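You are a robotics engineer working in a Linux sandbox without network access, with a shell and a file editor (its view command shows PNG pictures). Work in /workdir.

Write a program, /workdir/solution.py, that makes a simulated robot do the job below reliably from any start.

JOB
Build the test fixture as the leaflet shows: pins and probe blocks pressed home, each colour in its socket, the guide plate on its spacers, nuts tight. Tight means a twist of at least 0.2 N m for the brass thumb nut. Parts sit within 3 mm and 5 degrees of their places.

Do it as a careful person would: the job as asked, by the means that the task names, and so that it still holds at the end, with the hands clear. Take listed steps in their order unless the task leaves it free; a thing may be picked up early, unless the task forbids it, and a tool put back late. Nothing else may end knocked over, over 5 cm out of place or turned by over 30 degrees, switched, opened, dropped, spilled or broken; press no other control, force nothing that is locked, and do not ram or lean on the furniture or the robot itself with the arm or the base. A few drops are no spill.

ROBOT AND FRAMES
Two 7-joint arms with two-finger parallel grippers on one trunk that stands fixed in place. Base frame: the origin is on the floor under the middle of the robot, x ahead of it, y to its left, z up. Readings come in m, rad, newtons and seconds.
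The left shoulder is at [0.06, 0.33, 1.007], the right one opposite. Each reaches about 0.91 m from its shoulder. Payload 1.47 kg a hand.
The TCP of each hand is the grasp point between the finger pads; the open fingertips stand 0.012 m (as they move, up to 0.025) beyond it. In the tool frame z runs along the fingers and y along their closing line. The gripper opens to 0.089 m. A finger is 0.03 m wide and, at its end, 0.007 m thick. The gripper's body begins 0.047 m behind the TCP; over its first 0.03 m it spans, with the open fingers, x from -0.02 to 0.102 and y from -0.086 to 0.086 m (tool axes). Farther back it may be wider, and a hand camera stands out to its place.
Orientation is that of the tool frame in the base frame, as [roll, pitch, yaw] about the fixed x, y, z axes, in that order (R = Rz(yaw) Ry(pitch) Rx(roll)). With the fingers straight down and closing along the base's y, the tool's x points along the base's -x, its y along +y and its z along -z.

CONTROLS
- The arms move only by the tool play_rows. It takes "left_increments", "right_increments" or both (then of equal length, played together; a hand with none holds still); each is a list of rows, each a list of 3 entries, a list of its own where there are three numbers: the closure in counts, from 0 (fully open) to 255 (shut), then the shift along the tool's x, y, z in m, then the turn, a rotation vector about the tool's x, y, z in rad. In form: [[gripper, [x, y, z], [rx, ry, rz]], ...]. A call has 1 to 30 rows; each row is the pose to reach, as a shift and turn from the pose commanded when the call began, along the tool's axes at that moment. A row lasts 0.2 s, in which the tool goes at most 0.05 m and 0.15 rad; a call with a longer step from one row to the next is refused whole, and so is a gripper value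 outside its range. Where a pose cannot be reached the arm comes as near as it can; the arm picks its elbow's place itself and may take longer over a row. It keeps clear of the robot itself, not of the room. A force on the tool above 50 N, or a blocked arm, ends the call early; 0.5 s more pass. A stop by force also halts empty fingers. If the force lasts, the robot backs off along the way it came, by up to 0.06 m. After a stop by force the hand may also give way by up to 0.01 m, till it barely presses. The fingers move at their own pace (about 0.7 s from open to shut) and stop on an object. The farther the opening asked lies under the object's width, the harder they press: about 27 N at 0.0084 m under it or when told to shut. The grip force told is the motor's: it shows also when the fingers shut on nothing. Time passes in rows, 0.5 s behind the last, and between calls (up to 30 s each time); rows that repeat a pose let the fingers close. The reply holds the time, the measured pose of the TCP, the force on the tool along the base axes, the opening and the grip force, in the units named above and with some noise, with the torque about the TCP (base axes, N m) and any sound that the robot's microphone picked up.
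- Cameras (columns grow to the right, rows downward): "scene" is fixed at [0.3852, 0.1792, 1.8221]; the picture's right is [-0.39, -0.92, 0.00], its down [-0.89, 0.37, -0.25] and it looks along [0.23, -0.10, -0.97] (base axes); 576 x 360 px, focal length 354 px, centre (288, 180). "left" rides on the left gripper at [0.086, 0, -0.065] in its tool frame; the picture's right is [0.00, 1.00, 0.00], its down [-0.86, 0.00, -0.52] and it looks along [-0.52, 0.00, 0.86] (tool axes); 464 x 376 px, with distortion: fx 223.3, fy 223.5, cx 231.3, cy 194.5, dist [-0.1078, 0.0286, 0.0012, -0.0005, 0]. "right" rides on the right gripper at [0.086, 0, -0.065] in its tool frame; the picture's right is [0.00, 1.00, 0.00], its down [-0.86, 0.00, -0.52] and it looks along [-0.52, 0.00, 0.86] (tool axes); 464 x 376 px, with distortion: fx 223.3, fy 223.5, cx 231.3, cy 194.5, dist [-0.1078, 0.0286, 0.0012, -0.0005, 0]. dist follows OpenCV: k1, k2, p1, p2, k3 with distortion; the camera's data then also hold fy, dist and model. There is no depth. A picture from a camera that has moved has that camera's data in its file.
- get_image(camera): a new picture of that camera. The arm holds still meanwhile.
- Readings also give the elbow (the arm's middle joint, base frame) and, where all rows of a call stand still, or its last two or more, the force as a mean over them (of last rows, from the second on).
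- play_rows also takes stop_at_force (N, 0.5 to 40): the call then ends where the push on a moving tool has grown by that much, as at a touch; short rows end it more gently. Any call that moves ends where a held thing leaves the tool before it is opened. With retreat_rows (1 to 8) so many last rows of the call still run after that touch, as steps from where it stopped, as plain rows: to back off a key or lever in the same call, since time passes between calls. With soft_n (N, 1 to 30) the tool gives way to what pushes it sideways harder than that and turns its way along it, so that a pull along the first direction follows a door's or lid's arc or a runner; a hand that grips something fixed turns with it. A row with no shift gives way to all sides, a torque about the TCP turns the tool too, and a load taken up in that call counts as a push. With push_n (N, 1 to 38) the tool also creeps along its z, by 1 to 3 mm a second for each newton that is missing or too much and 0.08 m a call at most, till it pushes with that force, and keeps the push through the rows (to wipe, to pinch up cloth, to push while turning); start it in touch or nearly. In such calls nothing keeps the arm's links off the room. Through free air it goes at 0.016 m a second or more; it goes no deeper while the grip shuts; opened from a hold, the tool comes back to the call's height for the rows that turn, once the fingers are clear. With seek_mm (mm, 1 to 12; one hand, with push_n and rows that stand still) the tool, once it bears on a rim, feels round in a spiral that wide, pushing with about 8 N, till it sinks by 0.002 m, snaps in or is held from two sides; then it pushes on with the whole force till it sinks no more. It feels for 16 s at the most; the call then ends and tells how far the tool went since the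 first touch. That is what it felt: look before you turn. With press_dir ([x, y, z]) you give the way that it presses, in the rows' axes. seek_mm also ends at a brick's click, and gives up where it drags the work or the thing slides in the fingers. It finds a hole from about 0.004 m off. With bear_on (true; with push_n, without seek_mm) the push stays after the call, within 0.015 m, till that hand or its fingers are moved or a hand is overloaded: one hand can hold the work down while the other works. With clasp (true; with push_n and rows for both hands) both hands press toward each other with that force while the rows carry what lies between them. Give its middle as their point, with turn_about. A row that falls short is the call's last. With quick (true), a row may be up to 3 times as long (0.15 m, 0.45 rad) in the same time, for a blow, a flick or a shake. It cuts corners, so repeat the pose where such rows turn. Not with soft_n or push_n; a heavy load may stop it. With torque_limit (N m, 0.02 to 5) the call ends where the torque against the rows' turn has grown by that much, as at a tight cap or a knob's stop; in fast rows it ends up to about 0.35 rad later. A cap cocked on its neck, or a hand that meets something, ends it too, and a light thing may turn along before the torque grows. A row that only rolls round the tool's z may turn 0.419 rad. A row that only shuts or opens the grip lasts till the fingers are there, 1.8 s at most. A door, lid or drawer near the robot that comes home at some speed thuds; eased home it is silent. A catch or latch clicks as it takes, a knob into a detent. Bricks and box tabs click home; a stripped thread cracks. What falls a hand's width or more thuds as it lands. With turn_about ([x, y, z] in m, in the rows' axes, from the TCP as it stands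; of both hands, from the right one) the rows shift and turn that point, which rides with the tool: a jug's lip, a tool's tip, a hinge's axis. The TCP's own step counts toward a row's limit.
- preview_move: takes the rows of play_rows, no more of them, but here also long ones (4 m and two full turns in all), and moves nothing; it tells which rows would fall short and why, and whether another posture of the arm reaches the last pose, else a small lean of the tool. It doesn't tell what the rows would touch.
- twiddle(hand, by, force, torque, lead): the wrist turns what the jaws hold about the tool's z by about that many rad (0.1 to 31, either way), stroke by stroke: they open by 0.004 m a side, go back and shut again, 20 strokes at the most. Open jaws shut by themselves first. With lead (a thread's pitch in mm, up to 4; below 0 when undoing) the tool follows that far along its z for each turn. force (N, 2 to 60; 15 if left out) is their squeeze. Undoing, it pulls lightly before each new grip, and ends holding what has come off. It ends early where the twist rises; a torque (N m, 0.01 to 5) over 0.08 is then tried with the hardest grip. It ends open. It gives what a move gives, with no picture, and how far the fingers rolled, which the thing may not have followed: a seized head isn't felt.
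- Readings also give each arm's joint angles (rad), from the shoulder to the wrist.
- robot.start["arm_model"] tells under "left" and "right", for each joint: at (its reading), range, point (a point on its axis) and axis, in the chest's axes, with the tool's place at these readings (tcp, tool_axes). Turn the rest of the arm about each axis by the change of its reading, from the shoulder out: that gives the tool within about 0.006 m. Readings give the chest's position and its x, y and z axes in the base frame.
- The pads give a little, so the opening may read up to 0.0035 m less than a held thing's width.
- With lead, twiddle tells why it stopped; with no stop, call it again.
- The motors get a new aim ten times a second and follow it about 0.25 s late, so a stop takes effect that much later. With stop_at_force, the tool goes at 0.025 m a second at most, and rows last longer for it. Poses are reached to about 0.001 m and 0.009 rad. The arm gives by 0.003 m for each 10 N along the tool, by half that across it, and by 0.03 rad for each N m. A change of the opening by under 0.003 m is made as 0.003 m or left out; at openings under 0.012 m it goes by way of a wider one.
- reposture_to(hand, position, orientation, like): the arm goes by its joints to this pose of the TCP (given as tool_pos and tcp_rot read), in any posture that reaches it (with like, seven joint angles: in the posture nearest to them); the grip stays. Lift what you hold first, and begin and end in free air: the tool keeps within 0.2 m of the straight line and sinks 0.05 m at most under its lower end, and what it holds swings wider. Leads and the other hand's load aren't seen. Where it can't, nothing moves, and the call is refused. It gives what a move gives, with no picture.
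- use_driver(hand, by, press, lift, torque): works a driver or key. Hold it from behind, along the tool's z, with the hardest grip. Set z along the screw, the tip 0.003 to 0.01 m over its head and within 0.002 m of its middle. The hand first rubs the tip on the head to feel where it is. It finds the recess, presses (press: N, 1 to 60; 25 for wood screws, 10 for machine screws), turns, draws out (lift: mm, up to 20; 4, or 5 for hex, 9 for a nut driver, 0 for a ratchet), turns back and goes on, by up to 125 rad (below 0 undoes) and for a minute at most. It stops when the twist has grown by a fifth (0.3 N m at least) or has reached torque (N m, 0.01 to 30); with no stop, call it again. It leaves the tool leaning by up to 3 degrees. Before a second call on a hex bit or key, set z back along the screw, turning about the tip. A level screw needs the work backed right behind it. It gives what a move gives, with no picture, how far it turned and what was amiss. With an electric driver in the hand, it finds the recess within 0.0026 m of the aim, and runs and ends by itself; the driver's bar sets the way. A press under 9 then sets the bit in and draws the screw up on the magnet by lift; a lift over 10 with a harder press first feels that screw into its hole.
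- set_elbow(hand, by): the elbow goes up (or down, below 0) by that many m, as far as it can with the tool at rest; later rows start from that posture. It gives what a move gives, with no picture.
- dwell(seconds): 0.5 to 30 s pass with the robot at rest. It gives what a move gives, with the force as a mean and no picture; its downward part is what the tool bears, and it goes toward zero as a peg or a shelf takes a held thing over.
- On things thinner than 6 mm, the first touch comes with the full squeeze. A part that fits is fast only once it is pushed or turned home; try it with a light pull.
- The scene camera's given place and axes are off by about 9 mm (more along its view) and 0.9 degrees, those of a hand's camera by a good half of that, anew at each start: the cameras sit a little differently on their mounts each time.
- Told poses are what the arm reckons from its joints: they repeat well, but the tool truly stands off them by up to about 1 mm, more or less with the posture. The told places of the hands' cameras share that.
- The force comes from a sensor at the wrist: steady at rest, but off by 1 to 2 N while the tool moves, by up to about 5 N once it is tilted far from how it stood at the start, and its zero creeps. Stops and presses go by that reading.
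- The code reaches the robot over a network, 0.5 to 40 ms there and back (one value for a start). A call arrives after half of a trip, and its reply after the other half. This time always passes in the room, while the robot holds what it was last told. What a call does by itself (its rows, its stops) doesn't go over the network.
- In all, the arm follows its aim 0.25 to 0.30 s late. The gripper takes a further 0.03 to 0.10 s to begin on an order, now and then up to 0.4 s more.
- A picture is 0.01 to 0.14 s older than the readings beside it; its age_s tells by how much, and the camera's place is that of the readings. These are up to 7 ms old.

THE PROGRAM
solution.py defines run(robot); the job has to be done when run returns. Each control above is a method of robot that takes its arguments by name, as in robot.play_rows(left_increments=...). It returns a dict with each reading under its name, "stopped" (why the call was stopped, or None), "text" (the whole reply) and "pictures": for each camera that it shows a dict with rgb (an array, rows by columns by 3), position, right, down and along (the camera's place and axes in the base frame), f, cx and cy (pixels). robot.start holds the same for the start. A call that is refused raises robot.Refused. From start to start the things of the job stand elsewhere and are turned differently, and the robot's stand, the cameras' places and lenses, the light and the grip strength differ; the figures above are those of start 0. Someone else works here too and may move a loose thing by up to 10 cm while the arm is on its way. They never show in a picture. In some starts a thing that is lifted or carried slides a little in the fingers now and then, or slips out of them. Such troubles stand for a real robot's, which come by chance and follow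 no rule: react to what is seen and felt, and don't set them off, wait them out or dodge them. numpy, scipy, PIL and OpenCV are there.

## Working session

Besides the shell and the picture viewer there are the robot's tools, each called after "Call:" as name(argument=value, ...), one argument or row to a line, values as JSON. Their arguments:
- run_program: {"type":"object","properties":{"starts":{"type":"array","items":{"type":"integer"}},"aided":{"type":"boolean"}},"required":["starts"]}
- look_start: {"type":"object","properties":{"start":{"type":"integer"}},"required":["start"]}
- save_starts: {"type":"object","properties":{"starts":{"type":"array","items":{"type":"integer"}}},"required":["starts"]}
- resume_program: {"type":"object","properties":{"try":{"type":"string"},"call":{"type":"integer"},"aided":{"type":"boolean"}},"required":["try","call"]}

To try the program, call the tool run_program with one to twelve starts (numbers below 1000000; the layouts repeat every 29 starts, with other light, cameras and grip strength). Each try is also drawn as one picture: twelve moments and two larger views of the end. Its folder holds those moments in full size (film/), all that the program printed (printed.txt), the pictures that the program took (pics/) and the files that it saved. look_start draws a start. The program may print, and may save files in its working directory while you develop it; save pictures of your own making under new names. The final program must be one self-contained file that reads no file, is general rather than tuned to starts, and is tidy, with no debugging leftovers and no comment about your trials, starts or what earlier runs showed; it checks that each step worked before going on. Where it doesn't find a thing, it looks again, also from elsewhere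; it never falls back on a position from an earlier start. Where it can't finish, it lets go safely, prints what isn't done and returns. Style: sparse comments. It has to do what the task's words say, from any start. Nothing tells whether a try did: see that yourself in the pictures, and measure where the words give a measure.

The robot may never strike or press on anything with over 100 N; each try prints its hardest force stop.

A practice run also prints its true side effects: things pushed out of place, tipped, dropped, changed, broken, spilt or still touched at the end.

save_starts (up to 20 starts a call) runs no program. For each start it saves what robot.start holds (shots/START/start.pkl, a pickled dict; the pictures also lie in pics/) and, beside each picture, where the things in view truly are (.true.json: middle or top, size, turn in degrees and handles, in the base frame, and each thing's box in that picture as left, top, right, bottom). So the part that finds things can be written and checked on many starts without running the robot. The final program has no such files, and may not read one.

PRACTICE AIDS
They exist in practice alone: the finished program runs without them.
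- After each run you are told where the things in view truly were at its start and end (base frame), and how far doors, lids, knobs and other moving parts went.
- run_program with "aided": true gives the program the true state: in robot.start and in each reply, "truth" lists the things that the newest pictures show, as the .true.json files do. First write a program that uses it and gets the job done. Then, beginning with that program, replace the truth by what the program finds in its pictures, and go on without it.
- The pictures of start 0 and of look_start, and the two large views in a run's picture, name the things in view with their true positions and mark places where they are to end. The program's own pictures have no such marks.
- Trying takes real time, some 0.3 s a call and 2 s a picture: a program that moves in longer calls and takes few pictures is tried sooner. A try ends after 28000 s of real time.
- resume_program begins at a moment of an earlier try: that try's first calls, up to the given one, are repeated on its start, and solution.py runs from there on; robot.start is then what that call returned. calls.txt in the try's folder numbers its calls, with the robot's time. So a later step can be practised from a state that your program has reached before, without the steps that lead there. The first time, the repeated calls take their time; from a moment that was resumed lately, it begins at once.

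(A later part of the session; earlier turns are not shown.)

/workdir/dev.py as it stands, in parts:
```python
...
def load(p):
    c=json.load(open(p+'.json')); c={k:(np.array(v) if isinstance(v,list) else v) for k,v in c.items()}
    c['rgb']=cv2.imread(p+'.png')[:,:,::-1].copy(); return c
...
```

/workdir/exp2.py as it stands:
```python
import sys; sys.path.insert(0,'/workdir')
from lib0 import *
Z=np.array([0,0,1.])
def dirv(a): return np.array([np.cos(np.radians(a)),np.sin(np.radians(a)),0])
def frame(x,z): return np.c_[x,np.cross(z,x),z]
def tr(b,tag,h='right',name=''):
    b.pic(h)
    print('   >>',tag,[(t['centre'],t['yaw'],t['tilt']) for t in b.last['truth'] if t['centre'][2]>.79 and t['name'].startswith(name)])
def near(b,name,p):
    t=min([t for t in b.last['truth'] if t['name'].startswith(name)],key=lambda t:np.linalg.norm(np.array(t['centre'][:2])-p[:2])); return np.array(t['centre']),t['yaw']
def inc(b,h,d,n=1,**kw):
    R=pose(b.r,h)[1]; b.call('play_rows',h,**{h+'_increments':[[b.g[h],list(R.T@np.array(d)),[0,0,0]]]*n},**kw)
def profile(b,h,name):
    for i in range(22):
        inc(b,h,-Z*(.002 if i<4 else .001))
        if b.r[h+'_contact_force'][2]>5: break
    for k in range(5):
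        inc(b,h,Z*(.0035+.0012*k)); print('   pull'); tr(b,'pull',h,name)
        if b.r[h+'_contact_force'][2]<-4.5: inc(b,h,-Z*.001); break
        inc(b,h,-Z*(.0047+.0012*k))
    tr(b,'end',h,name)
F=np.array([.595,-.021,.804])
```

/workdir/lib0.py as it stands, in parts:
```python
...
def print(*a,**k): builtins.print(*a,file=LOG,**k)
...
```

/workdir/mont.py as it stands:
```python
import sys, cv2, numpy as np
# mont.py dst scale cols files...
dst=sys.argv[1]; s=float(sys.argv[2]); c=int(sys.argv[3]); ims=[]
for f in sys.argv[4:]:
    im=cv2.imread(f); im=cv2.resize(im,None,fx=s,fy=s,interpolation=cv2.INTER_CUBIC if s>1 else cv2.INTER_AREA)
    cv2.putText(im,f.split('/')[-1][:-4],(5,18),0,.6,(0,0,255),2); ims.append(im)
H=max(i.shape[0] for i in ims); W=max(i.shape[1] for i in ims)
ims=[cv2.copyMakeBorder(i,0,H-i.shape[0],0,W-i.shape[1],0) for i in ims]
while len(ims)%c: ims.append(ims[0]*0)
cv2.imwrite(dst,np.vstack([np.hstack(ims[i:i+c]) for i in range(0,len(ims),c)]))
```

```bash
cd /workdir && ls && wc -l src/*.py
```

```text
__pycache__
dev.py
dv.py
exp1.py
exp2.py
g1.npy
g1.py
g2.py
lib0.py
log.txt
mont.py
motion.py
pics
runs
s1.py
shots
solution.py
src
start0
t1.py
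t2.py
t3.py
t4.py
t5.py
up.py
v
   69 src/a_base.py
   71 src/b_shape.py
   40 src/c_hand.py
  169 src/d_view.py
  200 src/e_arm.py
  549 total
```

```bash
cd /workdir && cat src/a_base.py src/b_shape.py src/c_hand.py src/d_view.py
```

```text
"""Builds the test fixture: pins, probe blocks, spacers, guide plate and thumb nuts."""
from functools import cache

import cv2
import numpy as np
from scipy import ndimage
from scipy.spatial.transform import Rotation

MM = 0.001
DEG = np.pi / 180
X, Y, UP = np.eye(3)


def unit(v):
    return v / np.maximum(np.linalg.norm(v, axis=-1, keepdims=True), 1e-12)


def dot(a, b):
    return np.sum(a * b, -1)


def heading(angle):
    angle = np.asarray(angle, float)
    return np.stack([np.cos(angle), np.sin(angle), 0 * angle], -1)


def bearing(v):
    return np.arctan2(v[..., 1], v[..., 0])


def wrap(angle, period=2 * np.pi):
    return (angle + period / 2) % period - period / 2


def grid(*ranges):
    return np.stack(np.meshgrid(*ranges, indexing='ij'), -1).reshape(-1, len(ranges))


def frame(x, z, origin=0.0):
    x, z, origin = np.broadcast_arrays(x, z, origin)
    pose = np.zeros(x.shape[:-1] + (4, 4))
    pose[..., :3, :] = np.stack([x, np.cross(z, x), z, origin], -1)
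    pose[..., 3, 3] = 1
    return pose


def motion(shift=0.0, turn=(0.0, 0.0, 0.0)):
    shift, turn = np.broadcast_arrays(np.asarray(shift, float), np.asarray(turn, float))
    axes = Rotation.from_rotvec(turn.reshape(-1, 3).copy()).as_matrix().reshape(turn.shape + (3,))
    return frame(axes[..., 0], axes[..., 2], shift)


def inverse(pose):
    back = pose.copy()
    back[..., :3, :3] = np.swapaxes(pose[..., :3, :3], -1, -2)
    back[..., :3, 3] = -dot(back[..., :3, :3], pose[..., None, :3, 3])
    return back


def carry(pose, points):
    return points @ np.swapaxes(pose[..., :3, :3], -1, -2) + pose[..., None, :3, 3]


def shifted(pose, by):
    return motion(by) @ pose


def twist(pose):
    return Rotation.from_matrix(pose[..., :3, :3]).as_rotvec()
def box(x, y, half_x, half_y, bottom, top, bore=0):
    return 0, x, y, half_x, half_y, bottom, top, bore


def rod(x, y, radius, bottom, top, bore=0):
    return 1, x, y, radius, radius, bottom, top, bore


class Shape:
    """Upright boxes and rods, given in mm, with their edges sampled about every `step` mm."""

    def __init__(self, prisms, step=2.0, marks=()):
        self.prisms, self.step = list(prisms), step * MM
        table = np.array(self.prisms, float)
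        self.round = table[:, 0] > 0
        self.middle = np.c_[table[:, 1:3], table[:, 5:7].mean(1)] * MM
        self.half = np.c_[table[:, 3:5], (table[:, 6] - table[:, 5]) / 2] * MM
        self.edges = np.concatenate([self._edges(*p) for p in self.prisms + list(marks)])

    def _line(self, a, b):
        count = max(1, round(np.linalg.norm(b - a) / self.step))
        ends = np.linspace(a, b, count + 1)
        return np.stack([ends[:-1], ends[1:]], 1)

    def _edges(self, is_round, *sizes):
        x, y, half_x, half_y, bottom, top, bore = np.array(sizes) * MM
        lines = []
        for half in [(half_x, half_y, 0)] + [(bore, bore, 0)] * int(bore > 0):
            if is_round:
                count = max(4, round(2 * np.pi * half[0] / self.step))
                ring = heading(np.linspace(0, 2 * np.pi, count + 1)) * half + [x, y, 0]
            else:
                ring = np.array([[1, 1, 0], [-1, 1, 0], [-1, -1, 0], [1, -1, 0], [1, 1, 0]]) * half + [x, y, 0]
            for a, b in zip(ring, ring[1:]):
                lines += [self._line(a + z * UP, b + z * UP) for z in {bottom, top}]
                if not is_round and half[0] != bore and top > bottom:
                    lines.append(self._line(a + bottom * UP, a + top * UP))
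        return np.concatenate(lines)

    def outline(self, eye):
        """The pieces of edge that an eye at this place in the shape's frame can see."""
        lines = [self.edges]
        for middle, half in zip(self.middle[self.round], self.half[self.round]):
            side = unit(np.cross(UP, eye - middle)) * half[0]
            limb = self._line(middle - half * UP, middle + half * UP)
            lines += [limb + side, limb - side]
        lines = np.concatenate(lines)
        return lines[~self.hides(lines.mean(1), eye)]

    def hides(self, points, eye, grow=-0.4 * MM):
        start = points[:, None] - self.middle
        ray = eye - points[:, None] + 1e-9
        half = np.maximum(self.half + grow, 1e-5)
        mid, span = -start / ray, half / np.abs(ray)
        if self.round.any():
            flat = dot(ray[..., :2], ray[..., :2])
            near = -dot(start[..., :2], ray[..., :2]) / flat
            chord = near ** 2 - (dot(start[..., :2], start[..., :2]) - half[:, 0] ** 2) / flat
            mid[:, self.round, :2] = near[:, self.round, None]
            span[:, self.round, :2] = (np.sign(chord) * np.sqrt(np.abs(chord)))[:, self.round, None]
        return (np.minimum((mid + span).min(-1), 1) > np.maximum((mid - span).max(-1), 0)).any(1)

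    def skin(self, step):
        points = []
        for is_round, middle, half in zip(self.round, self.middle, self.half):
            cube = grid(*[np.linspace(-1, 1, int(np.ceil(2 * h / step)) + 1) for h in half])
            cube = cube[np.abs(cube).max(1) > 0.999]
            if is_round:
                cube[:, :2] = unit(cube[:, :2]) * np.abs(cube[:, :2]).max(1, keepdims=True)
            points.append(middle + cube * half)
        return np.concatenate(points)
def fingertip(opening):
    return np.sqrt((55 * MM) ** 2 - (opening / 2 - 8.9 * MM) ** 2) - 30 * MM


def finger_prisms(opening):
    gap, tip = opening / 2 / MM, fingertip(opening) / MM
    prisms = []
    for side in (1, -1):
        prisms += [box(0, side * (gap + 3.3), 15, 3.3, tip - 41, tip),
                   box(0, side * (gap + 9.8), 8, 3.3, tip - 41, tip - 9.5),
                   box(0, side * (gap + 13), 14, 12, tip - 55, tip - 39)]
        for low, high, inner, outer in ((-42, tip - 55, 0.8 * gap, gap + 35), (-52, -42, 0.5 * gap, 0.9 * gap + 45),
                                        (-75, -52, 0, 0.7 * gap + 56)):
            prisms.append(box(0, side * (inner + outer) / 2, 14, (outer - inner) / 2, low, high))
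    return prisms


HOUSING = [box(4, 0, 26, 52, -85, -47), box(0, 0, 36, 52, -160, -85), box(-45, 0, 12, 17, -122, -83),
           box(92, 0, 18, 15, -100, -66), box(62, 0, 30, 12, -130, -95), rod(0, 0, 40, -290, -160)]
CAMERA = frame(Y, unit(np.array([-0.516, 0, 0.856])), np.array([86, 0, -65]) * MM)
STROKE = 88.8 * MM

TABLE, BOARD = -54, -46
SOCKETS = [(x, y) for x in (40, 0, -40) for y in (42, 0, -42)]
BUSHES = [(20, 70), (-20, -70)]
STUDS = [(57, 92), (-57, -92), (57, -92), (-57, 92)]
STUD_TOP = 52
KIT = Shape([box(-19.6, 0, 159.5, 369.3, TABLE, BOARD), box(0, 0, 74.6, 109.6, BOARD, 0), box(-80, -58, 4, 27, -32, -17)]
            + [box(x, y, 9.7, 9.7, 0, 8, 6.9) for x, y in SOCKETS]
            + [rod(x, y, 7, 0, 10, 3.5) for x, y in BUSHES]
            + [rod(x, y, 3.9, 0, STUD_TOP) for x, y in STUDS]
            + [box(32.5 + x, y - 248, 11.6, 11.6, BOARD, -37, 6.7) for x, y in grid((-58, 0, 58), (-58, 0, 58))]
            + [box(-104.5, y, 8.6, 8.6, BOARD, -35.3, 3.7) for y in (-215.4, -280.4)]
            + [rod(-69.7, y, 3.7, BOARD, -37.6) for y in (167, 223, 279, 335)]
            + [box(55, y, 60, 4.5, BOARD, -34) for y in (236.5, 276.5)],
            step=4, marks=[box(-67, 0, 4.1, 35.2, 0, 0), box(-168, 0, 10.8, 75, BOARD, BOARD)])
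PLATE_SHAPE = Shape([box(0, 0, 70, 105, 0, 6), rod(0, 92, 8.9, 6, 28), rod(0, -92, 8.9, 6, 28)], step=4,
                    marks=[rod(x, y, radius, 6, 6) for places, radius in ((SOCKETS, 8.3), (STUDS, 4.8), (BUSHES, 3.5))
                           for x, y in places])
LEAFLET_LEAN = 58 * DEG
def sample(image, pixels):
    flat = np.ascontiguousarray(pixels, np.complex64).reshape(-1)
    padded = np.zeros((len(flat) // 512 + 1) * 512, np.complex64)
    padded[:len(flat)] = flat
    values = cv2.remap(image, padded.view(np.float32).reshape(-1, 512, 2), None, cv2.INTER_LINEAR)
    return values.reshape((-1,) + image.shape[2:])[:len(flat)].reshape(pixels.shape + image.shape[2:])


def blur(image, sigma):
    return cv2.GaussianBlur(image, (0, 0), sigma)


class View:
    """A picture with its camera. Pixels are complex numbers, column + 1j * row."""

    def __init__(self, picture, mount, fingers=None):
        self.rgb = np.asarray(picture['rgb'], np.float32)
        along = unit(np.array(picture['along'], float))
        right = unit(np.cross(picture['down'], along))
        self.told = frame(right, along, np.array(picture['position'], float))
        self.mount, self.fingers = mount, fingers
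        self.focal = picture['f'], picture.get('fy', picture['f'])
        self.centre = picture['cx'] + 1j * picture['cy'] - (0.5 + 0.5j)
        self.dist = picture.get('dist', [0] * 5)
        smooth = blur(self.rgb, 0.7) / (self.rgb.mean() + 40)
        slope = (cv2.Scharr(smooth, cv2.CV_32F, 1, 0) + 1j * cv2.Scharr(smooth, cv2.CV_32F, 0, 1)) / 32
        doubled = (slope ** 2).mean(-1)
        strength = np.sqrt(np.abs(doubled)) + 1e-9
        self.noise = max(float(np.percentile(strength, 40)), 0.002)
        self.sharp = self._planes(doubled / strength)
        self.soft = self._planes(doubled / (strength ** 2 + (3 * self.noise + 0.008) ** 2))
        self.wide = blur(self.soft, 1.6)

    @staticmethod
    def _planes(field):
        return np.dstack([field.real, field.imag]).astype(np.float32)

    @property
    def pose(self):
        return self.told @ self.mount

    @property
    def eye(self):
        return self.pose[:3, 3]

    def project(self, points, pose=None):
        pose = self.pose if pose is None else pose
        local = (points - pose[:3, 3]) @ pose[:3, :3]
        depth = np.maximum(local[..., 2], 1e-3)
        x, y = local[..., 0] / depth, local[..., 1] / depth
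        k1, k2, p1, p2, k3 = self.dist
        r = np.minimum(x * x + y * y, 4.0)
        scale = 1 + r * (k1 + r * (k2 + r * k3))
        column = self.focal[0] * (x * scale + 2 * p1 * x * y + p2 * (r + 2 * x * x))
        row = self.focal[1] * (y * scale + 2 * p2 * x * y + p1 * (r + 2 * y * y))
        return column + 1j * row + self.centre

    def shows(self, points, bodies=(), border=3):
        pixels = self.project(points)
        rows, columns = self.rgb.shape[:2]
        seen = (np.abs(pixels.real - columns / 2) < columns / 2 - border)
        seen &= np.abs(pixels.imag - rows / 2) < rows / 2 - border
        blockers = [(*body, -MM) for body in bodies] + ([(*self.fingers, MM)] if self.fingers else [])
        for shape, pose, grow in blockers:
            back = inverse(pose)
            seen[seen] = ~shape.hides(carry(back, points[seen]), carry(back, self.eye)[0], grow)
        return seen

    def outline(self, shape, pose, bodies=()):
        lines = shape.outline(carry(inverse(pose), self.eye)[0])
        return lines[self.shows(carry(pose, lines.mean(1)), bodies)]

    def trace(self, lines):
        """Middles, normals and lengths in the picture of pieces of edge."""
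        ends = self.project(lines)
        along = ends[..., 1] - ends[..., 0]
        length = np.abs(along) + 1e-9
        return ends.mean(-1), 1j * along / length, length

    @staticmethod
    def response(field, pixels, normals):
        values, doubled = sample(field, pixels), normals ** 2
        return values[..., 0] * doubled.real + values[..., 1] * doubled.imag

    def match(self, lines, reach):
        """For each piece of edge the picture's edge beside it: pixel, normal and weight."""
        middles, normals, lengths = self.trace(lines)
        offsets = np.arange(-reach - 1.0, reach + 1.1, 0.5)
        profile = self.response(self.sharp, middles[:, None] + offsets * normals[:, None], normals[:, None])
        before, here, after = profile[:, :-2], profile[:, 1:-1], profile[:, 2:]
        merit = np.maximum(here, 0) / (np.abs(here) + 3 * self.noise + 0.02) * ((here >= before) & (here > after))
        merit = merit * np.exp(-(offsets[1:-1] / (reach + 0.5)) ** 2)
        best = np.arange(len(lines)), merit.argmax(1)
        bend = np.minimum(before[best] - 2 * here[best] + after[best], -1e-6)
        offset = offsets[1:-1][best[1]] + np.clip((before[best] - after[best]) / bend / 4, -0.5, 0.5)
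        return middles + offset * normals, normals, merit[best] ** 2 * np.minimum(lengths, 3)


def adjust(misfit, start, spread, slack):
    """One robust Gauss-Newton step; misfit(values) gives residuals in pixels and their weights."""
    residuals, weights = misfit(start)
    slopes = np.stack([(misfit(start + 0.01 * step)[0] - residuals) * 100 for step in np.diag(spread)], 1)
    step = np.zeros(len(start))
    for _ in range(3):
        trust = weights / (1 + ((residuals + slopes @ step) / slack) ** 2) / (4 * slack ** 2)
        normal = slopes.T @ (slopes * trust[:, None]) + np.eye(len(start))
        step = -np.linalg.solve(normal, slopes.T @ (trust * residuals) + start / spread)
    return start + step * spread


class Sighting:
    """The edges of a shape, paired with the edges beside them in one view."""

    def __init__(self, view, shape, pose, reach, bodies=()):
        lines = view.outline(shape, pose, bodies)
        self.view, self.points = view, lines.mean(1)
        self.pixels, self.normals, self.weights = view.match(carry(pose, lines), reach)

    def misfit(self, pose, camera=None):
        return ((self.view.project(carry(pose, self.points), camera) - self.pixels) * self.normals.conj()).real


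def nudged(pose, values):
    return shifted(motion(0, values[3:]) @ shifted(pose, -pose[:3, 3]), pose[:3, 3] + values[:3])


def fit(shape, pose, views, reaches, spread, bodies=()):
    """Moves a shape onto its edges in the views; spread is how far each of the six coordinates may be off."""
    values = np.zeros(6)
    for reach in reaches:
        seen = [Sighting(view, shape, nudged(pose, values), reach, bodies) for view in views]
        weights = np.concatenate([s.weights for s in seen])

        def misfit(trial):
            moved = nudged(pose, trial)
            return np.concatenate([s.misfit(moved) for s in seen]), weights
        values = adjust(misfit, values, spread, max(reach / 3, 0.5))
    return nudged(pose, values)


def spread_of(across, up, lean, turn):
    return np.array([across * MM, across * MM, up * MM, lean * DEG, lean * DEG, turn * DEG])


def level_shifts(reach, step):
    steps = np.arange(-round(reach / step), round(reach / step) + 1) * step * MM
    return grid(steps, steps, [0.0])


def slide(shape, poses, view, shifts, bodies=()):
    """The one among the poses, each tried with all shifts, whose edges the view shows best."""
    best = []
    for pose in poses:
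        lines = carry(pose, view.outline(shape, pose, bodies))
        lines = lines[::len(lines) // 500 + 1]
        _, normals, lengths = view.trace(lines)
        scores = view.response(view.wide, view.project(lines.mean(1) + shifts[:, None]), normals) @ lengths
        best.append((scores.max(), shifted(pose, shifts[scores.argmax()])))
    return max(best, key=lambda b: b[0])[1]


def agreement(shape, pose, views, bodies=()):
    """The share of the shape's visible edges that the views confirm, and the length in pixels of those edges."""
    found = length = 0.0
    for view in views:
        middles, normals, lengths = view.trace(carry(pose, view.outline(shape, pose, bodies)))
        found += view.response(view.soft, middles, normals) @ lengths
        length += lengths.sum()
    return found / (length + 10), length
```

```bash
cd /workdir && cat src/e_arm.py dv.py; cat solution.py | head -80
```

```text
class Terrain:
    """A height map in millimetre cells, and how far a hand stays above it."""
    SIZE = 1000, 1600
    CORNER = np.array([-0.45, -0.8])

    def __init__(self, kit, bodies, clutter=None):
        self.origin = kit[:2, 3] + self.CORNER
        self.heights = np.full(self.SIZE, kit[2, 3] + TABLE * MM, np.float32)
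        if clutter is not None:
            self.heights += clutter
        outlines = []
        for shape, pose in bodies:
            for is_round, middle, half in zip(shape.round, shape.middle, shape.half):
                ring = heading(np.arange(12) * 30 * DEG) if is_round else grid((-1, 1), (-1, 1), [0])
                outlines.append(carry(pose, middle + np.r_[ring + UP, ring - UP] * half))
        for corners in sorted(outlines, key=lambda c: c[:, 2].max()):
            hull = cv2.convexHull(np.round((corners[:, :2] - self.origin) / MM)[:, ::-1].astype(np.int32))
            cv2.fillConvexPoly(self.heights, hull, corners[:, 2].max())
        self.grown = {0: self.heights}

    def height(self, points, margin=0):
        if margin not in self.grown:
            kind = cv2.MORPH_ELLIPSE if 1 < margin < 6 else cv2.MORPH_RECT
            self.grown[margin] = cv2.dilate(self.heights, cv2.getStructuringElement(kind, (2 * margin + 1,) * 2))
        cells = ((points[..., :2] - self.origin) / MM + 0.5).astype(np.int32)
        return self.grown[margin][cells[..., 0].clip(0, self.SIZE[0] - 1), cells[..., 1].clip(0, self.SIZE[1] - 1)]

    def gap(self, poses, points, margin):
        placed = carry(poses, points)
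        return (placed[..., 2] - self.height(placed, margin)).min(-1)


@cache
def hand_skin(opening, step):
    """Points on the finger ends and on the rest of a hand whose opening is given in mm."""
    prisms = finger_prisms(opening * MM)
    ends = prisms[:2] + prisms[6:8]
    return Shape(ends, 50).skin(step * MM), Shape([p for p in prisms if p not in ends] + HOUSING, 50).skin(14 * MM)


def leaning(z, yaw):
    """The tool along z, with the camera towards yaw as it would be with the tool straight down."""
    down = frame(heading(yaw), -UP)
    axis = np.cross(-UP, z)
    return motion(0, unit(axis) * np.arccos(np.clip(-z[..., 2:], -1, 1))) @ down


def yaw_of(pose):
    return bearing((inverse(leaning(pose[..., :3, 2], 0.0)) @ pose)[..., :3, 0] * [1, -1, 1])


def distance(a, b):
    """How many rows it takes from one pose to the other."""
    change = inverse(a) @ b
    angle = np.arccos(np.clip((np.trace(change, axis1=-2, axis2=-1) - 2) / 2, -1, 1))
    return np.maximum(np.linalg.norm(change[..., :3, 3], axis=-1) / 0.044, angle / 0.135)


def straight(a, b):
    change, share = inverse(a) @ b, np.linspace(0, 1, 200)[:, None]
    return a @ motion(share * change[:3, 3], share * twist(change))


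def paced(path, pace=1.0):
    """Rows along a finely sampled path, slowing at its end."""
    way = np.r_[0, np.cumsum(distance(path[:-1], path[1:]))] / pace
    rest = np.r_[0, 0.2, np.arange(0.75, way[-1] + 1)]
    rest = rest[:np.searchsorted(rest, way[-1]) + 1]
    marks = way[-1] * (1 - rest[-2::-1] / rest[-1]) if len(rest) > 1 else way[-1:]
    return list(path[np.minimum(np.searchsorted(way, marks), len(path) - 1)])


class Arm:
    def __init__(self, robot, name):
        self.robot, self.name, self.side = robot, name, 1 if name == 'left' else -1
        model = robot.start['arm_model'][name]
        points, axes = np.array(model['point']), np.array(model['axis'])
        self.shoulder = points[0] + robot.start['chest position']
        self.upper = np.linalg.norm(points[3] - points[0])
        self.fore = np.linalg.norm(points[4] - points[3])
        self.kink = np.arccos(abs(unit(points[4] - points[3]) @ axes[4]))
        hand = np.array(model['tcp']) - points[4]
        self.length = hand @ model['tool_axes'][2]
        self.offset = np.sqrt(hand @ hand - self.length ** 2)
        self.mount = np.eye(4)
        self.read(robot.start)
        self.aim, self.grip, self.parked = self.pose, self.opening, False

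    def read(self, reply):
        self.reply = reply
        turn = Rotation.from_euler('xyz', reply[self.name + '_tcp_rot']).as_rotvec()
        self.pose = motion(reply[self.name + '_tool_pos'], turn)
        self.opening = reply[self.name + '_opening']
        self.force = np.array(reply[self.name + '_contact_force'])
        self.last_joint = -self.side * reply[self.name + '_joint angles'][6]

    def posture(self, poses):
        """With the elbow up: the spare reach, and the wrist's swivel, bend and spin."""
        x, z = poses[..., :3, 0], poses[..., :3, 2]
        flange = poses[..., :3, 3] - self.length * z - self.shoulder
        fore = unit(flange * [1, 1, 0])
        for _ in range(6):
            out = unit(fore - dot(fore, z)[..., None] * z)
            wrist = flange - self.offset * out
            span = np.linalg.norm(wrist, axis=-1)
            inner = np.arccos(np.clip((span ** 2 + self.fore ** 2 - self.upper ** 2) / (2 * span * self.fore), -1, 1))
            pitch = (np.arcsin(wrist[..., 2] / span) - inner - self.kink)[..., None]
            fore = unit(wrist * [1, 1, 0]) * np.cos(pitch) + UP * np.sin(pitch)
        swivel = np.arccos(np.clip(dot(unit(np.cross(fore, z)), unit(np.cross(UP, fore))), -1, 1))
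        bend = np.arccos(np.clip(dot(fore, z), -1, 1))
        spin = np.arctan2(dot(np.cross(out, x), z), dot(out, x))
        return self.upper + self.fore - span, swivel, bend, spin

    def strain(self, poses):
        """0 for easy poses, growing towards the arm's limits and infinite beyond them."""
        spare, swivel, bend, spin = self.posture(poses)
        near = np.stack([(0.03 - spare) / 0.024, (spare - 0.36) / 0.08, (swivel - 1.6) / 0.6,
                         (0.7 - bend) / 0.35, (bend - 2.2) / 0.5, (np.abs(spin) - 2.1) / 0.62]).clip(0)
        return np.where(near.max(0) > 1, np.inf, (near ** 2).sum(0))

    def play(self, poses, grips=None, **options):
        """Runs through the poses and returns why the arm stopped early, if it did."""
        grips = [self.grip] * len(poses) if grips is None else grips
        self.parked = False
        for first in range(0, len(poses), 30):
            changes = inverse(self.aim) @ np.array(poses[first:first + 30])
            rows = [[int(round(255 * (1 - min(grip / STROKE, 1)))), change[:3, 3].tolist(), twist(change).tolist()]
                    for grip, change in zip(grips[first:], changes)]
            self.read(self.robot.play_rows(**{self.name + '_increments': rows}, **options))
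            self.aim, self.grip = self.aim @ changes[-1], grips[first + len(rows) - 1]
            if self.reply['stopped'] or 'push_n' in options:
                self.aim = self.pose
                return self.reply['stopped']
        return None

    def off_aim(self):
        change = inverse(self.aim) @ self.pose
        return max(np.linalg.norm(change[:3, 3]) / (1.3 * MM), np.linalg.norm(twist(change)) / 0.014)

    def settle(self):
        """Waits for a lagging arm and makes up for a lasting offset from its aim."""
        target = self.aim
        for _ in range(4):
            if self.off_aim() < 1:
                return True
            before = self.pose
            self.play([self.aim])
            if self.off_aim() > 1 and distance(before, self.pose) < 0.025:
                self.aim = self.pose
                self.play(paced(straight(self.aim, target)))
        return self.off_aim() < 2.5

    def move(self, target, pace=1.0, **options):
        return self.play(paced(straight(self.aim, target), pace), **options)

    def set_grip(self, opening):
        self.play([self.aim], [opening])

    def route(self, target, terrain, load=None):
        """Up, over the terrain like a taut string, and down; the last joint never passes its stop."""
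        share = np.linspace(0, 1, 400)
        ends = np.array([self.aim, target])
        places = ends[0, :3, 3] + share[:, None] * (ends[1, :3, 3] - ends[0, :3, 3])
        tools = unit(ends[0, :3, 2] + share[:, None] * (ends[1, :3, 2] - ends[0, :3, 2]))
        yaws = yaw_of(ends)

        def turned(by):
            return shifted(leaning(tools, yaws[0] + share * by), places)

        def last_spin(path):
            spin = np.unwrap(self.posture(path)[3])
            return abs(spin[-1] - spin[0] + self.last_joint + wrap(spin[0] - self.last_joint))
        path = min((turned(wrap(yaws[1] - yaws[0]) + k * 2 * np.pi) for k in (0, 1, -1)), key=last_spin)
        if terrain is not None:
            points = np.concatenate([*hand_skin(round(max(self.opening, self.grip) / MM), 8)] + [load] * (load is not None))
            checked = np.linspace(0, 399, int(6 * distance(*ends)) + 8).astype(int)
            least = places[checked, 2] + np.maximum(12 * MM - terrain.gap(path[checked], points, 8), 0)
            path[:, 2, 3] = np.interp(share, *upper_hull(share[checked], least))
        legs = straight(ends[0], path[0]), path, straight(path[-1], ends[1])
        return [row for leg in legs if leg is path or distance(leg[0], leg[-1]) > 0.02 for row in paced(leg)]

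    def travel(self, target, terrain, load=None, opening=None):
        rows = self.route(target, terrain, load)
        grips = None if opening is None else [self.grip] * (len(rows) // 2) + [opening] * (len(rows) - len(rows) // 2)
        return not self.play(rows, grips) and self.settle()

    def look(self):
        reply = self.robot.get_image(camera=self.name)
        self.read(reply)
        fingers = Shape(finger_prisms(self.opening) + HOUSING[:1], 50), self.pose
        return View(reply['pictures'][self.name], self.mount, fingers)


def upper_hull(xs, ys):
    hull = []
    for x, y in zip(xs, ys):
        while len(hull) > 1 and (hull[-1][1] - hull[-2][1]) * (x - hull[-2][0]) <= (y - hull[-2][1]) * (hull[-1][0] - hull[-2][0]):
            hull.pop()
        hull.append((x, y))
    return np.transpose(hull)
import json,glob,os,pickle,time
for _f in sorted(glob.glob('/workdir/src/[a-d]_*.py')): exec(compile(open(_f).read(),_f,'exec'))
CAM=frame(np.array([0,1.,0]),unit(np.array([-.5164,0,.8564])),np.array([.086,0,-.065]))
def loadpic(p):
    c=json.load(open(p+'.json')); c['rgb']=cv2.imread(p+'.png')[:,:,::-1].copy(); return c
def draw(view,linesets,s=3,crop=None):
    im=cv2.resize(np.clip(view.rgb,0,255).astype(np.uint8)[:,:,::-1],None,fx=s,fy=s,interpolation=cv2.INTER_CUBIC)
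    for k,lines in enumerate(linesets):
        if not len(lines): continue
        e=(view.project(lines.mean(1))+.5+.5j)*s-.5-.5j
        for a in e: cv2.circle(im,(int(a.real*16),int(a.imag*16)),12,[(255,0,255),(0,0,255),(0,255,0),(255,255,0)][k%4],-1,cv2.LINE_AA,4)
    if crop is not None:
        x0,y0,x1,y1=[int(c*s) for c in crop]; P=400*s; im=cv2.copyMakeBorder(im,P,P,P,P,0)[y0+P:y1+P,x0+P:x1+P]
    return im
def tile(ims,cols,dst):
    H=max(i.shape[0] for i in ims); W=max(i.shape[1] for i in ims)
    ims=[cv2.copyMakeBorder(i,0,H-i.shape[0],0,W-i.shape[1],0) for i in ims]
    while len(ims)%cols: ims.append(ims[0]*0)
    cv2.imwrite(dst,np.vstack([np.hstack(ims[i:i+cols]) for i in range(0,len(ims),cols)]))
import sys; sys.path.insert(0,'/workdir')
from exp2 import *
def txt(b): print('   ', b.r['left_wrist_torque'],b.r['left_joint angles'][6],b.r['left_tcp_rot'])
def rows(b,h,poses,**kw):
    p0,R0=pose(b.r,h)
    b.call('play_rows',h,**{h+'_increments':[[g,list(R0.T@(p-p0)),list(Rot.from_matrix(R0.T@R).as_rotvec())] for g,p,R in poses]},**kw)
def screw(b,h,c,R0,off,half,step):
    z=c[2]; a=0
    def at(g,a,z):
        Q=turn(-Z*a); return g,np.r_[c[:2],z]-Q@off,Q@R0
    op=counts(.033)
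    def span(a,b_): return np.linspace(a,b_,int(abs(a-b_)/step)+2)[1:]
    b.still(h,op)
    for i in range(30):
        rows(b,h,[at(op,x,z) for x in span(a,-half)]); a=-half
        b.still(h,255); txt(b)
        rows(b,h,[at(255,x,z-(x+half)*.0002) for x in span(-half,half)],torque_limit=.2); txt(b)
        st=b.r['stopped']
        Q=pose(b.r,h)[1]@R0.T; a=-np.arctan2(Q[1,0],Q[0,0]); z-=(a+half)*.0002
        if st:
            pass
        b.still(h,op)
        if i%3==0 or st: tr(b,'stroke',h,'brass')
        if st: break
def run(robot):
    b=B(robot); h='left'
    for src,stud,t,az,half,step in(([.426,.212],[.057,-.092],18,-37,.95,.14),):
        b.g[h]=counts(.04)
        a=np.radians(t); ca,sa=np.cos(a),np.sin(a); d=dirv(az)
        R=frame(d*ca+Z*sa,d*sa-Z*ca)
        c=np.r_[src,.766]; k=.0235
        Rp=rot('z',-az+80)@R
        travel(b,h,c-Rp[:,2]*k+Z*.03,Rp,.8 if t==0 else .93)
        b.move(h,c-Rp[:,2]*k); b.still(h,255); b.pic(h)
        if b.r['left_opening']<.01: return
        off=R[:,2]*k
        travel(b,h,F+np.r_[stud,.069]-off,R,.92); tr(b,'over',h,'brass')
        b.still(h,n=2,push_n=5,seek_mm=3,press_dir=list(-R[2])); txt(b); tr(b,'down',h,'brass')
        screw(b,h,pose(b.r,h)[0]+off,R,off,half,step)
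        print([t for t in b.last['truth'] if 'fixture' in t['name']])
        b.call('twiddle',h,hand=h,by=1,lead=1.25,torque=.3); txt(b); tr(b,'tw',h,'brass')
        b.call('twiddle',h,hand=h,by=1,lead=1.25,torque=.3); txt(b); tr(b,'tw',h,'brass')
```

```bash
cd /workdir && ls runs v | head -150; ls runs/013_start10/pics | head -60; python3 -c "
import pickle
s=pickle.load(open('shots/0/start.pkl','rb'))
print(s.keys()); print({k:(v if k!='rgb' else v.shape) for k,v in s['pictures']['left'].items()}); print({k:(v if k!='rgb' else v.shape) for k,v in s['pictures']['scene'].items()})
"; head -c 1500 shots/0/pics/000_scene.true.json
```

```text
runs:
003_start19
004_start13
005_start1
005_start13
006_start13
007_start13
008_start10
009_start10
010_start10
011_start10
012_start10
013_start10
014_start10
015_start10
016_start10
017_start10
018_start10

v:
a.png
b.png
l.txt
l014.png
l018.png
m0.png
m1.png
m2.png
m3.png
m4.png
166_left.json
166_left.png
169_left.json
169_left.png
172_left.json
172_left.png
175_left.json
175_left.png
179_left.json
179_left.png
181_left.json
181_left.png
183_left.json
183_left.png
185_left.json
185_left.png
188_left.json
188_left.png
190_left.json
190_left.png
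dict_keys(['stopped', 'text', 't', 'left_tool_pos', 'left_tcp_rot', 'left_contact_force', 'left_wrist_torque', 'left_opening', 'left_finger_force', 'left_joint angles', 'left_elbow', 'right_tool_pos', 'right_tcp_rot', 'right_contact_force', 'right_wrist_torque', 'right_opening', 'right_finger_force', 'right_joint angles', 'right_elbow', 'chest position', 'chest axes', 'pictures', 'arm_model'])
{'position': array([0.2496, 0.2008, 1.1888]), 'right': array([ 4.0e-04,  1.0e+00, -1.5e-03]), 'down': array([8.557e-01, 5.000e-04, 5.175e-01]), 'along': array([ 0.5175, -0.0014, -0.8557]), 'f': 223.3, 'cx': 231.3, 'cy': 194.5, 'fy': 223.5, 'dist': array([-0.1078,  0.0286,  0.0012, -0.0005,  0.    ]), 'model': 'radial', 'age_s': 0.037, 'rgb': (376, 464, 3)}
{'position': array([0.3852, 0.1792, 1.8221]), 'right': array([-0.3861, -0.9225,  0.    ]), 'down': array([-0.8924,  0.3735, -0.2533]), 'along': array([ 0.2337, -0.0978, -0.9674]), 'f': 354.4, 'cx': 288.0, 'cy': 180.0, 'age_s': 0.095, 'rgb': (360, 576, 3)}
{"time_s": 0.0, "things": [{"name": "green guide plate", "centre": [0.75, 0.286, 0.784], "size": [0.21, 0.14, 0.029], "yaw": -90.0, "tilt": 0, "foot_top_z": [0.77, 0.799], "box": [166, 132, 247, 199]}, {"name": "white spacer", "centre": [0.655, 0.219, 0.774], "size": [0.017, 0.017, 0.032], "yaw": -85.0, "tilt": 0, "foot_top_z": [0.758, 0.79], "box": [234, 180, 241, 189]}, {"name": "white spacer", "centre": [0.629, 0.18, 0.774], "size": [0.017, 0.017, 0.032], "yaw": -101.0, "tilt": 0, "foot_top_z": [0.758, 0.79], "box": [249, 183, 256, 191]}, {"name": "white spacer", "centre": [0.499, 0.257, 0.766], "size": [0.017, 0.017, 0.032], "yaw": 84.0, "tilt": 0, "foot_top_z": [0.75, 0.782], "box": [241, 234, 249, 241]}, {"name": "white spacer", "centre": [0.627, 0.421, 0.766], "size": [0.017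, 0.017, 0.032], "yaw": -10.0, "tilt": 0, "foot_top_z": [0.75, 0.782], "box": [173, 215, 182, 223]}, {"name": "blue probe block", "centre": [0.504, -0.057, 0.761], "size": [0.018, 0.018, 0.039], "yaw": 130.0, "tilt": 80, "foot_top_z": [0.749, 0.773], "box": [337, 190, 346, 202]}, {"name": "red probe block", "centre": [0.819, 0.095, 0.767], "size": [0.018, 0.018, 0.039], "yaw": 129.0, "tilt": 90, "foot_top_z": [0.758, 0.776], "box": [252, 119, 260, 130]}, {"name": "blue probe block", "centre": [0.634, -0.229, 0.767], "size": [0.018, 0.018, 0.039], "yaw": -102.0, "tilt": 90, "foot_top_z": [0.758, 0.776], "box": [368, 133, 381, 141]}, {"name": "yellow probe block", "centre": [0.808, -0.292, 0.767], "si
```

```bash
cd /workdir && python3 mont.py v/all_scene_a.png 0.9 3 $(for i in 0 3 7 12 16 18 21 25 27; do echo shots/$i/pics/000_scene.png; done)
```

```text
(no output)
```

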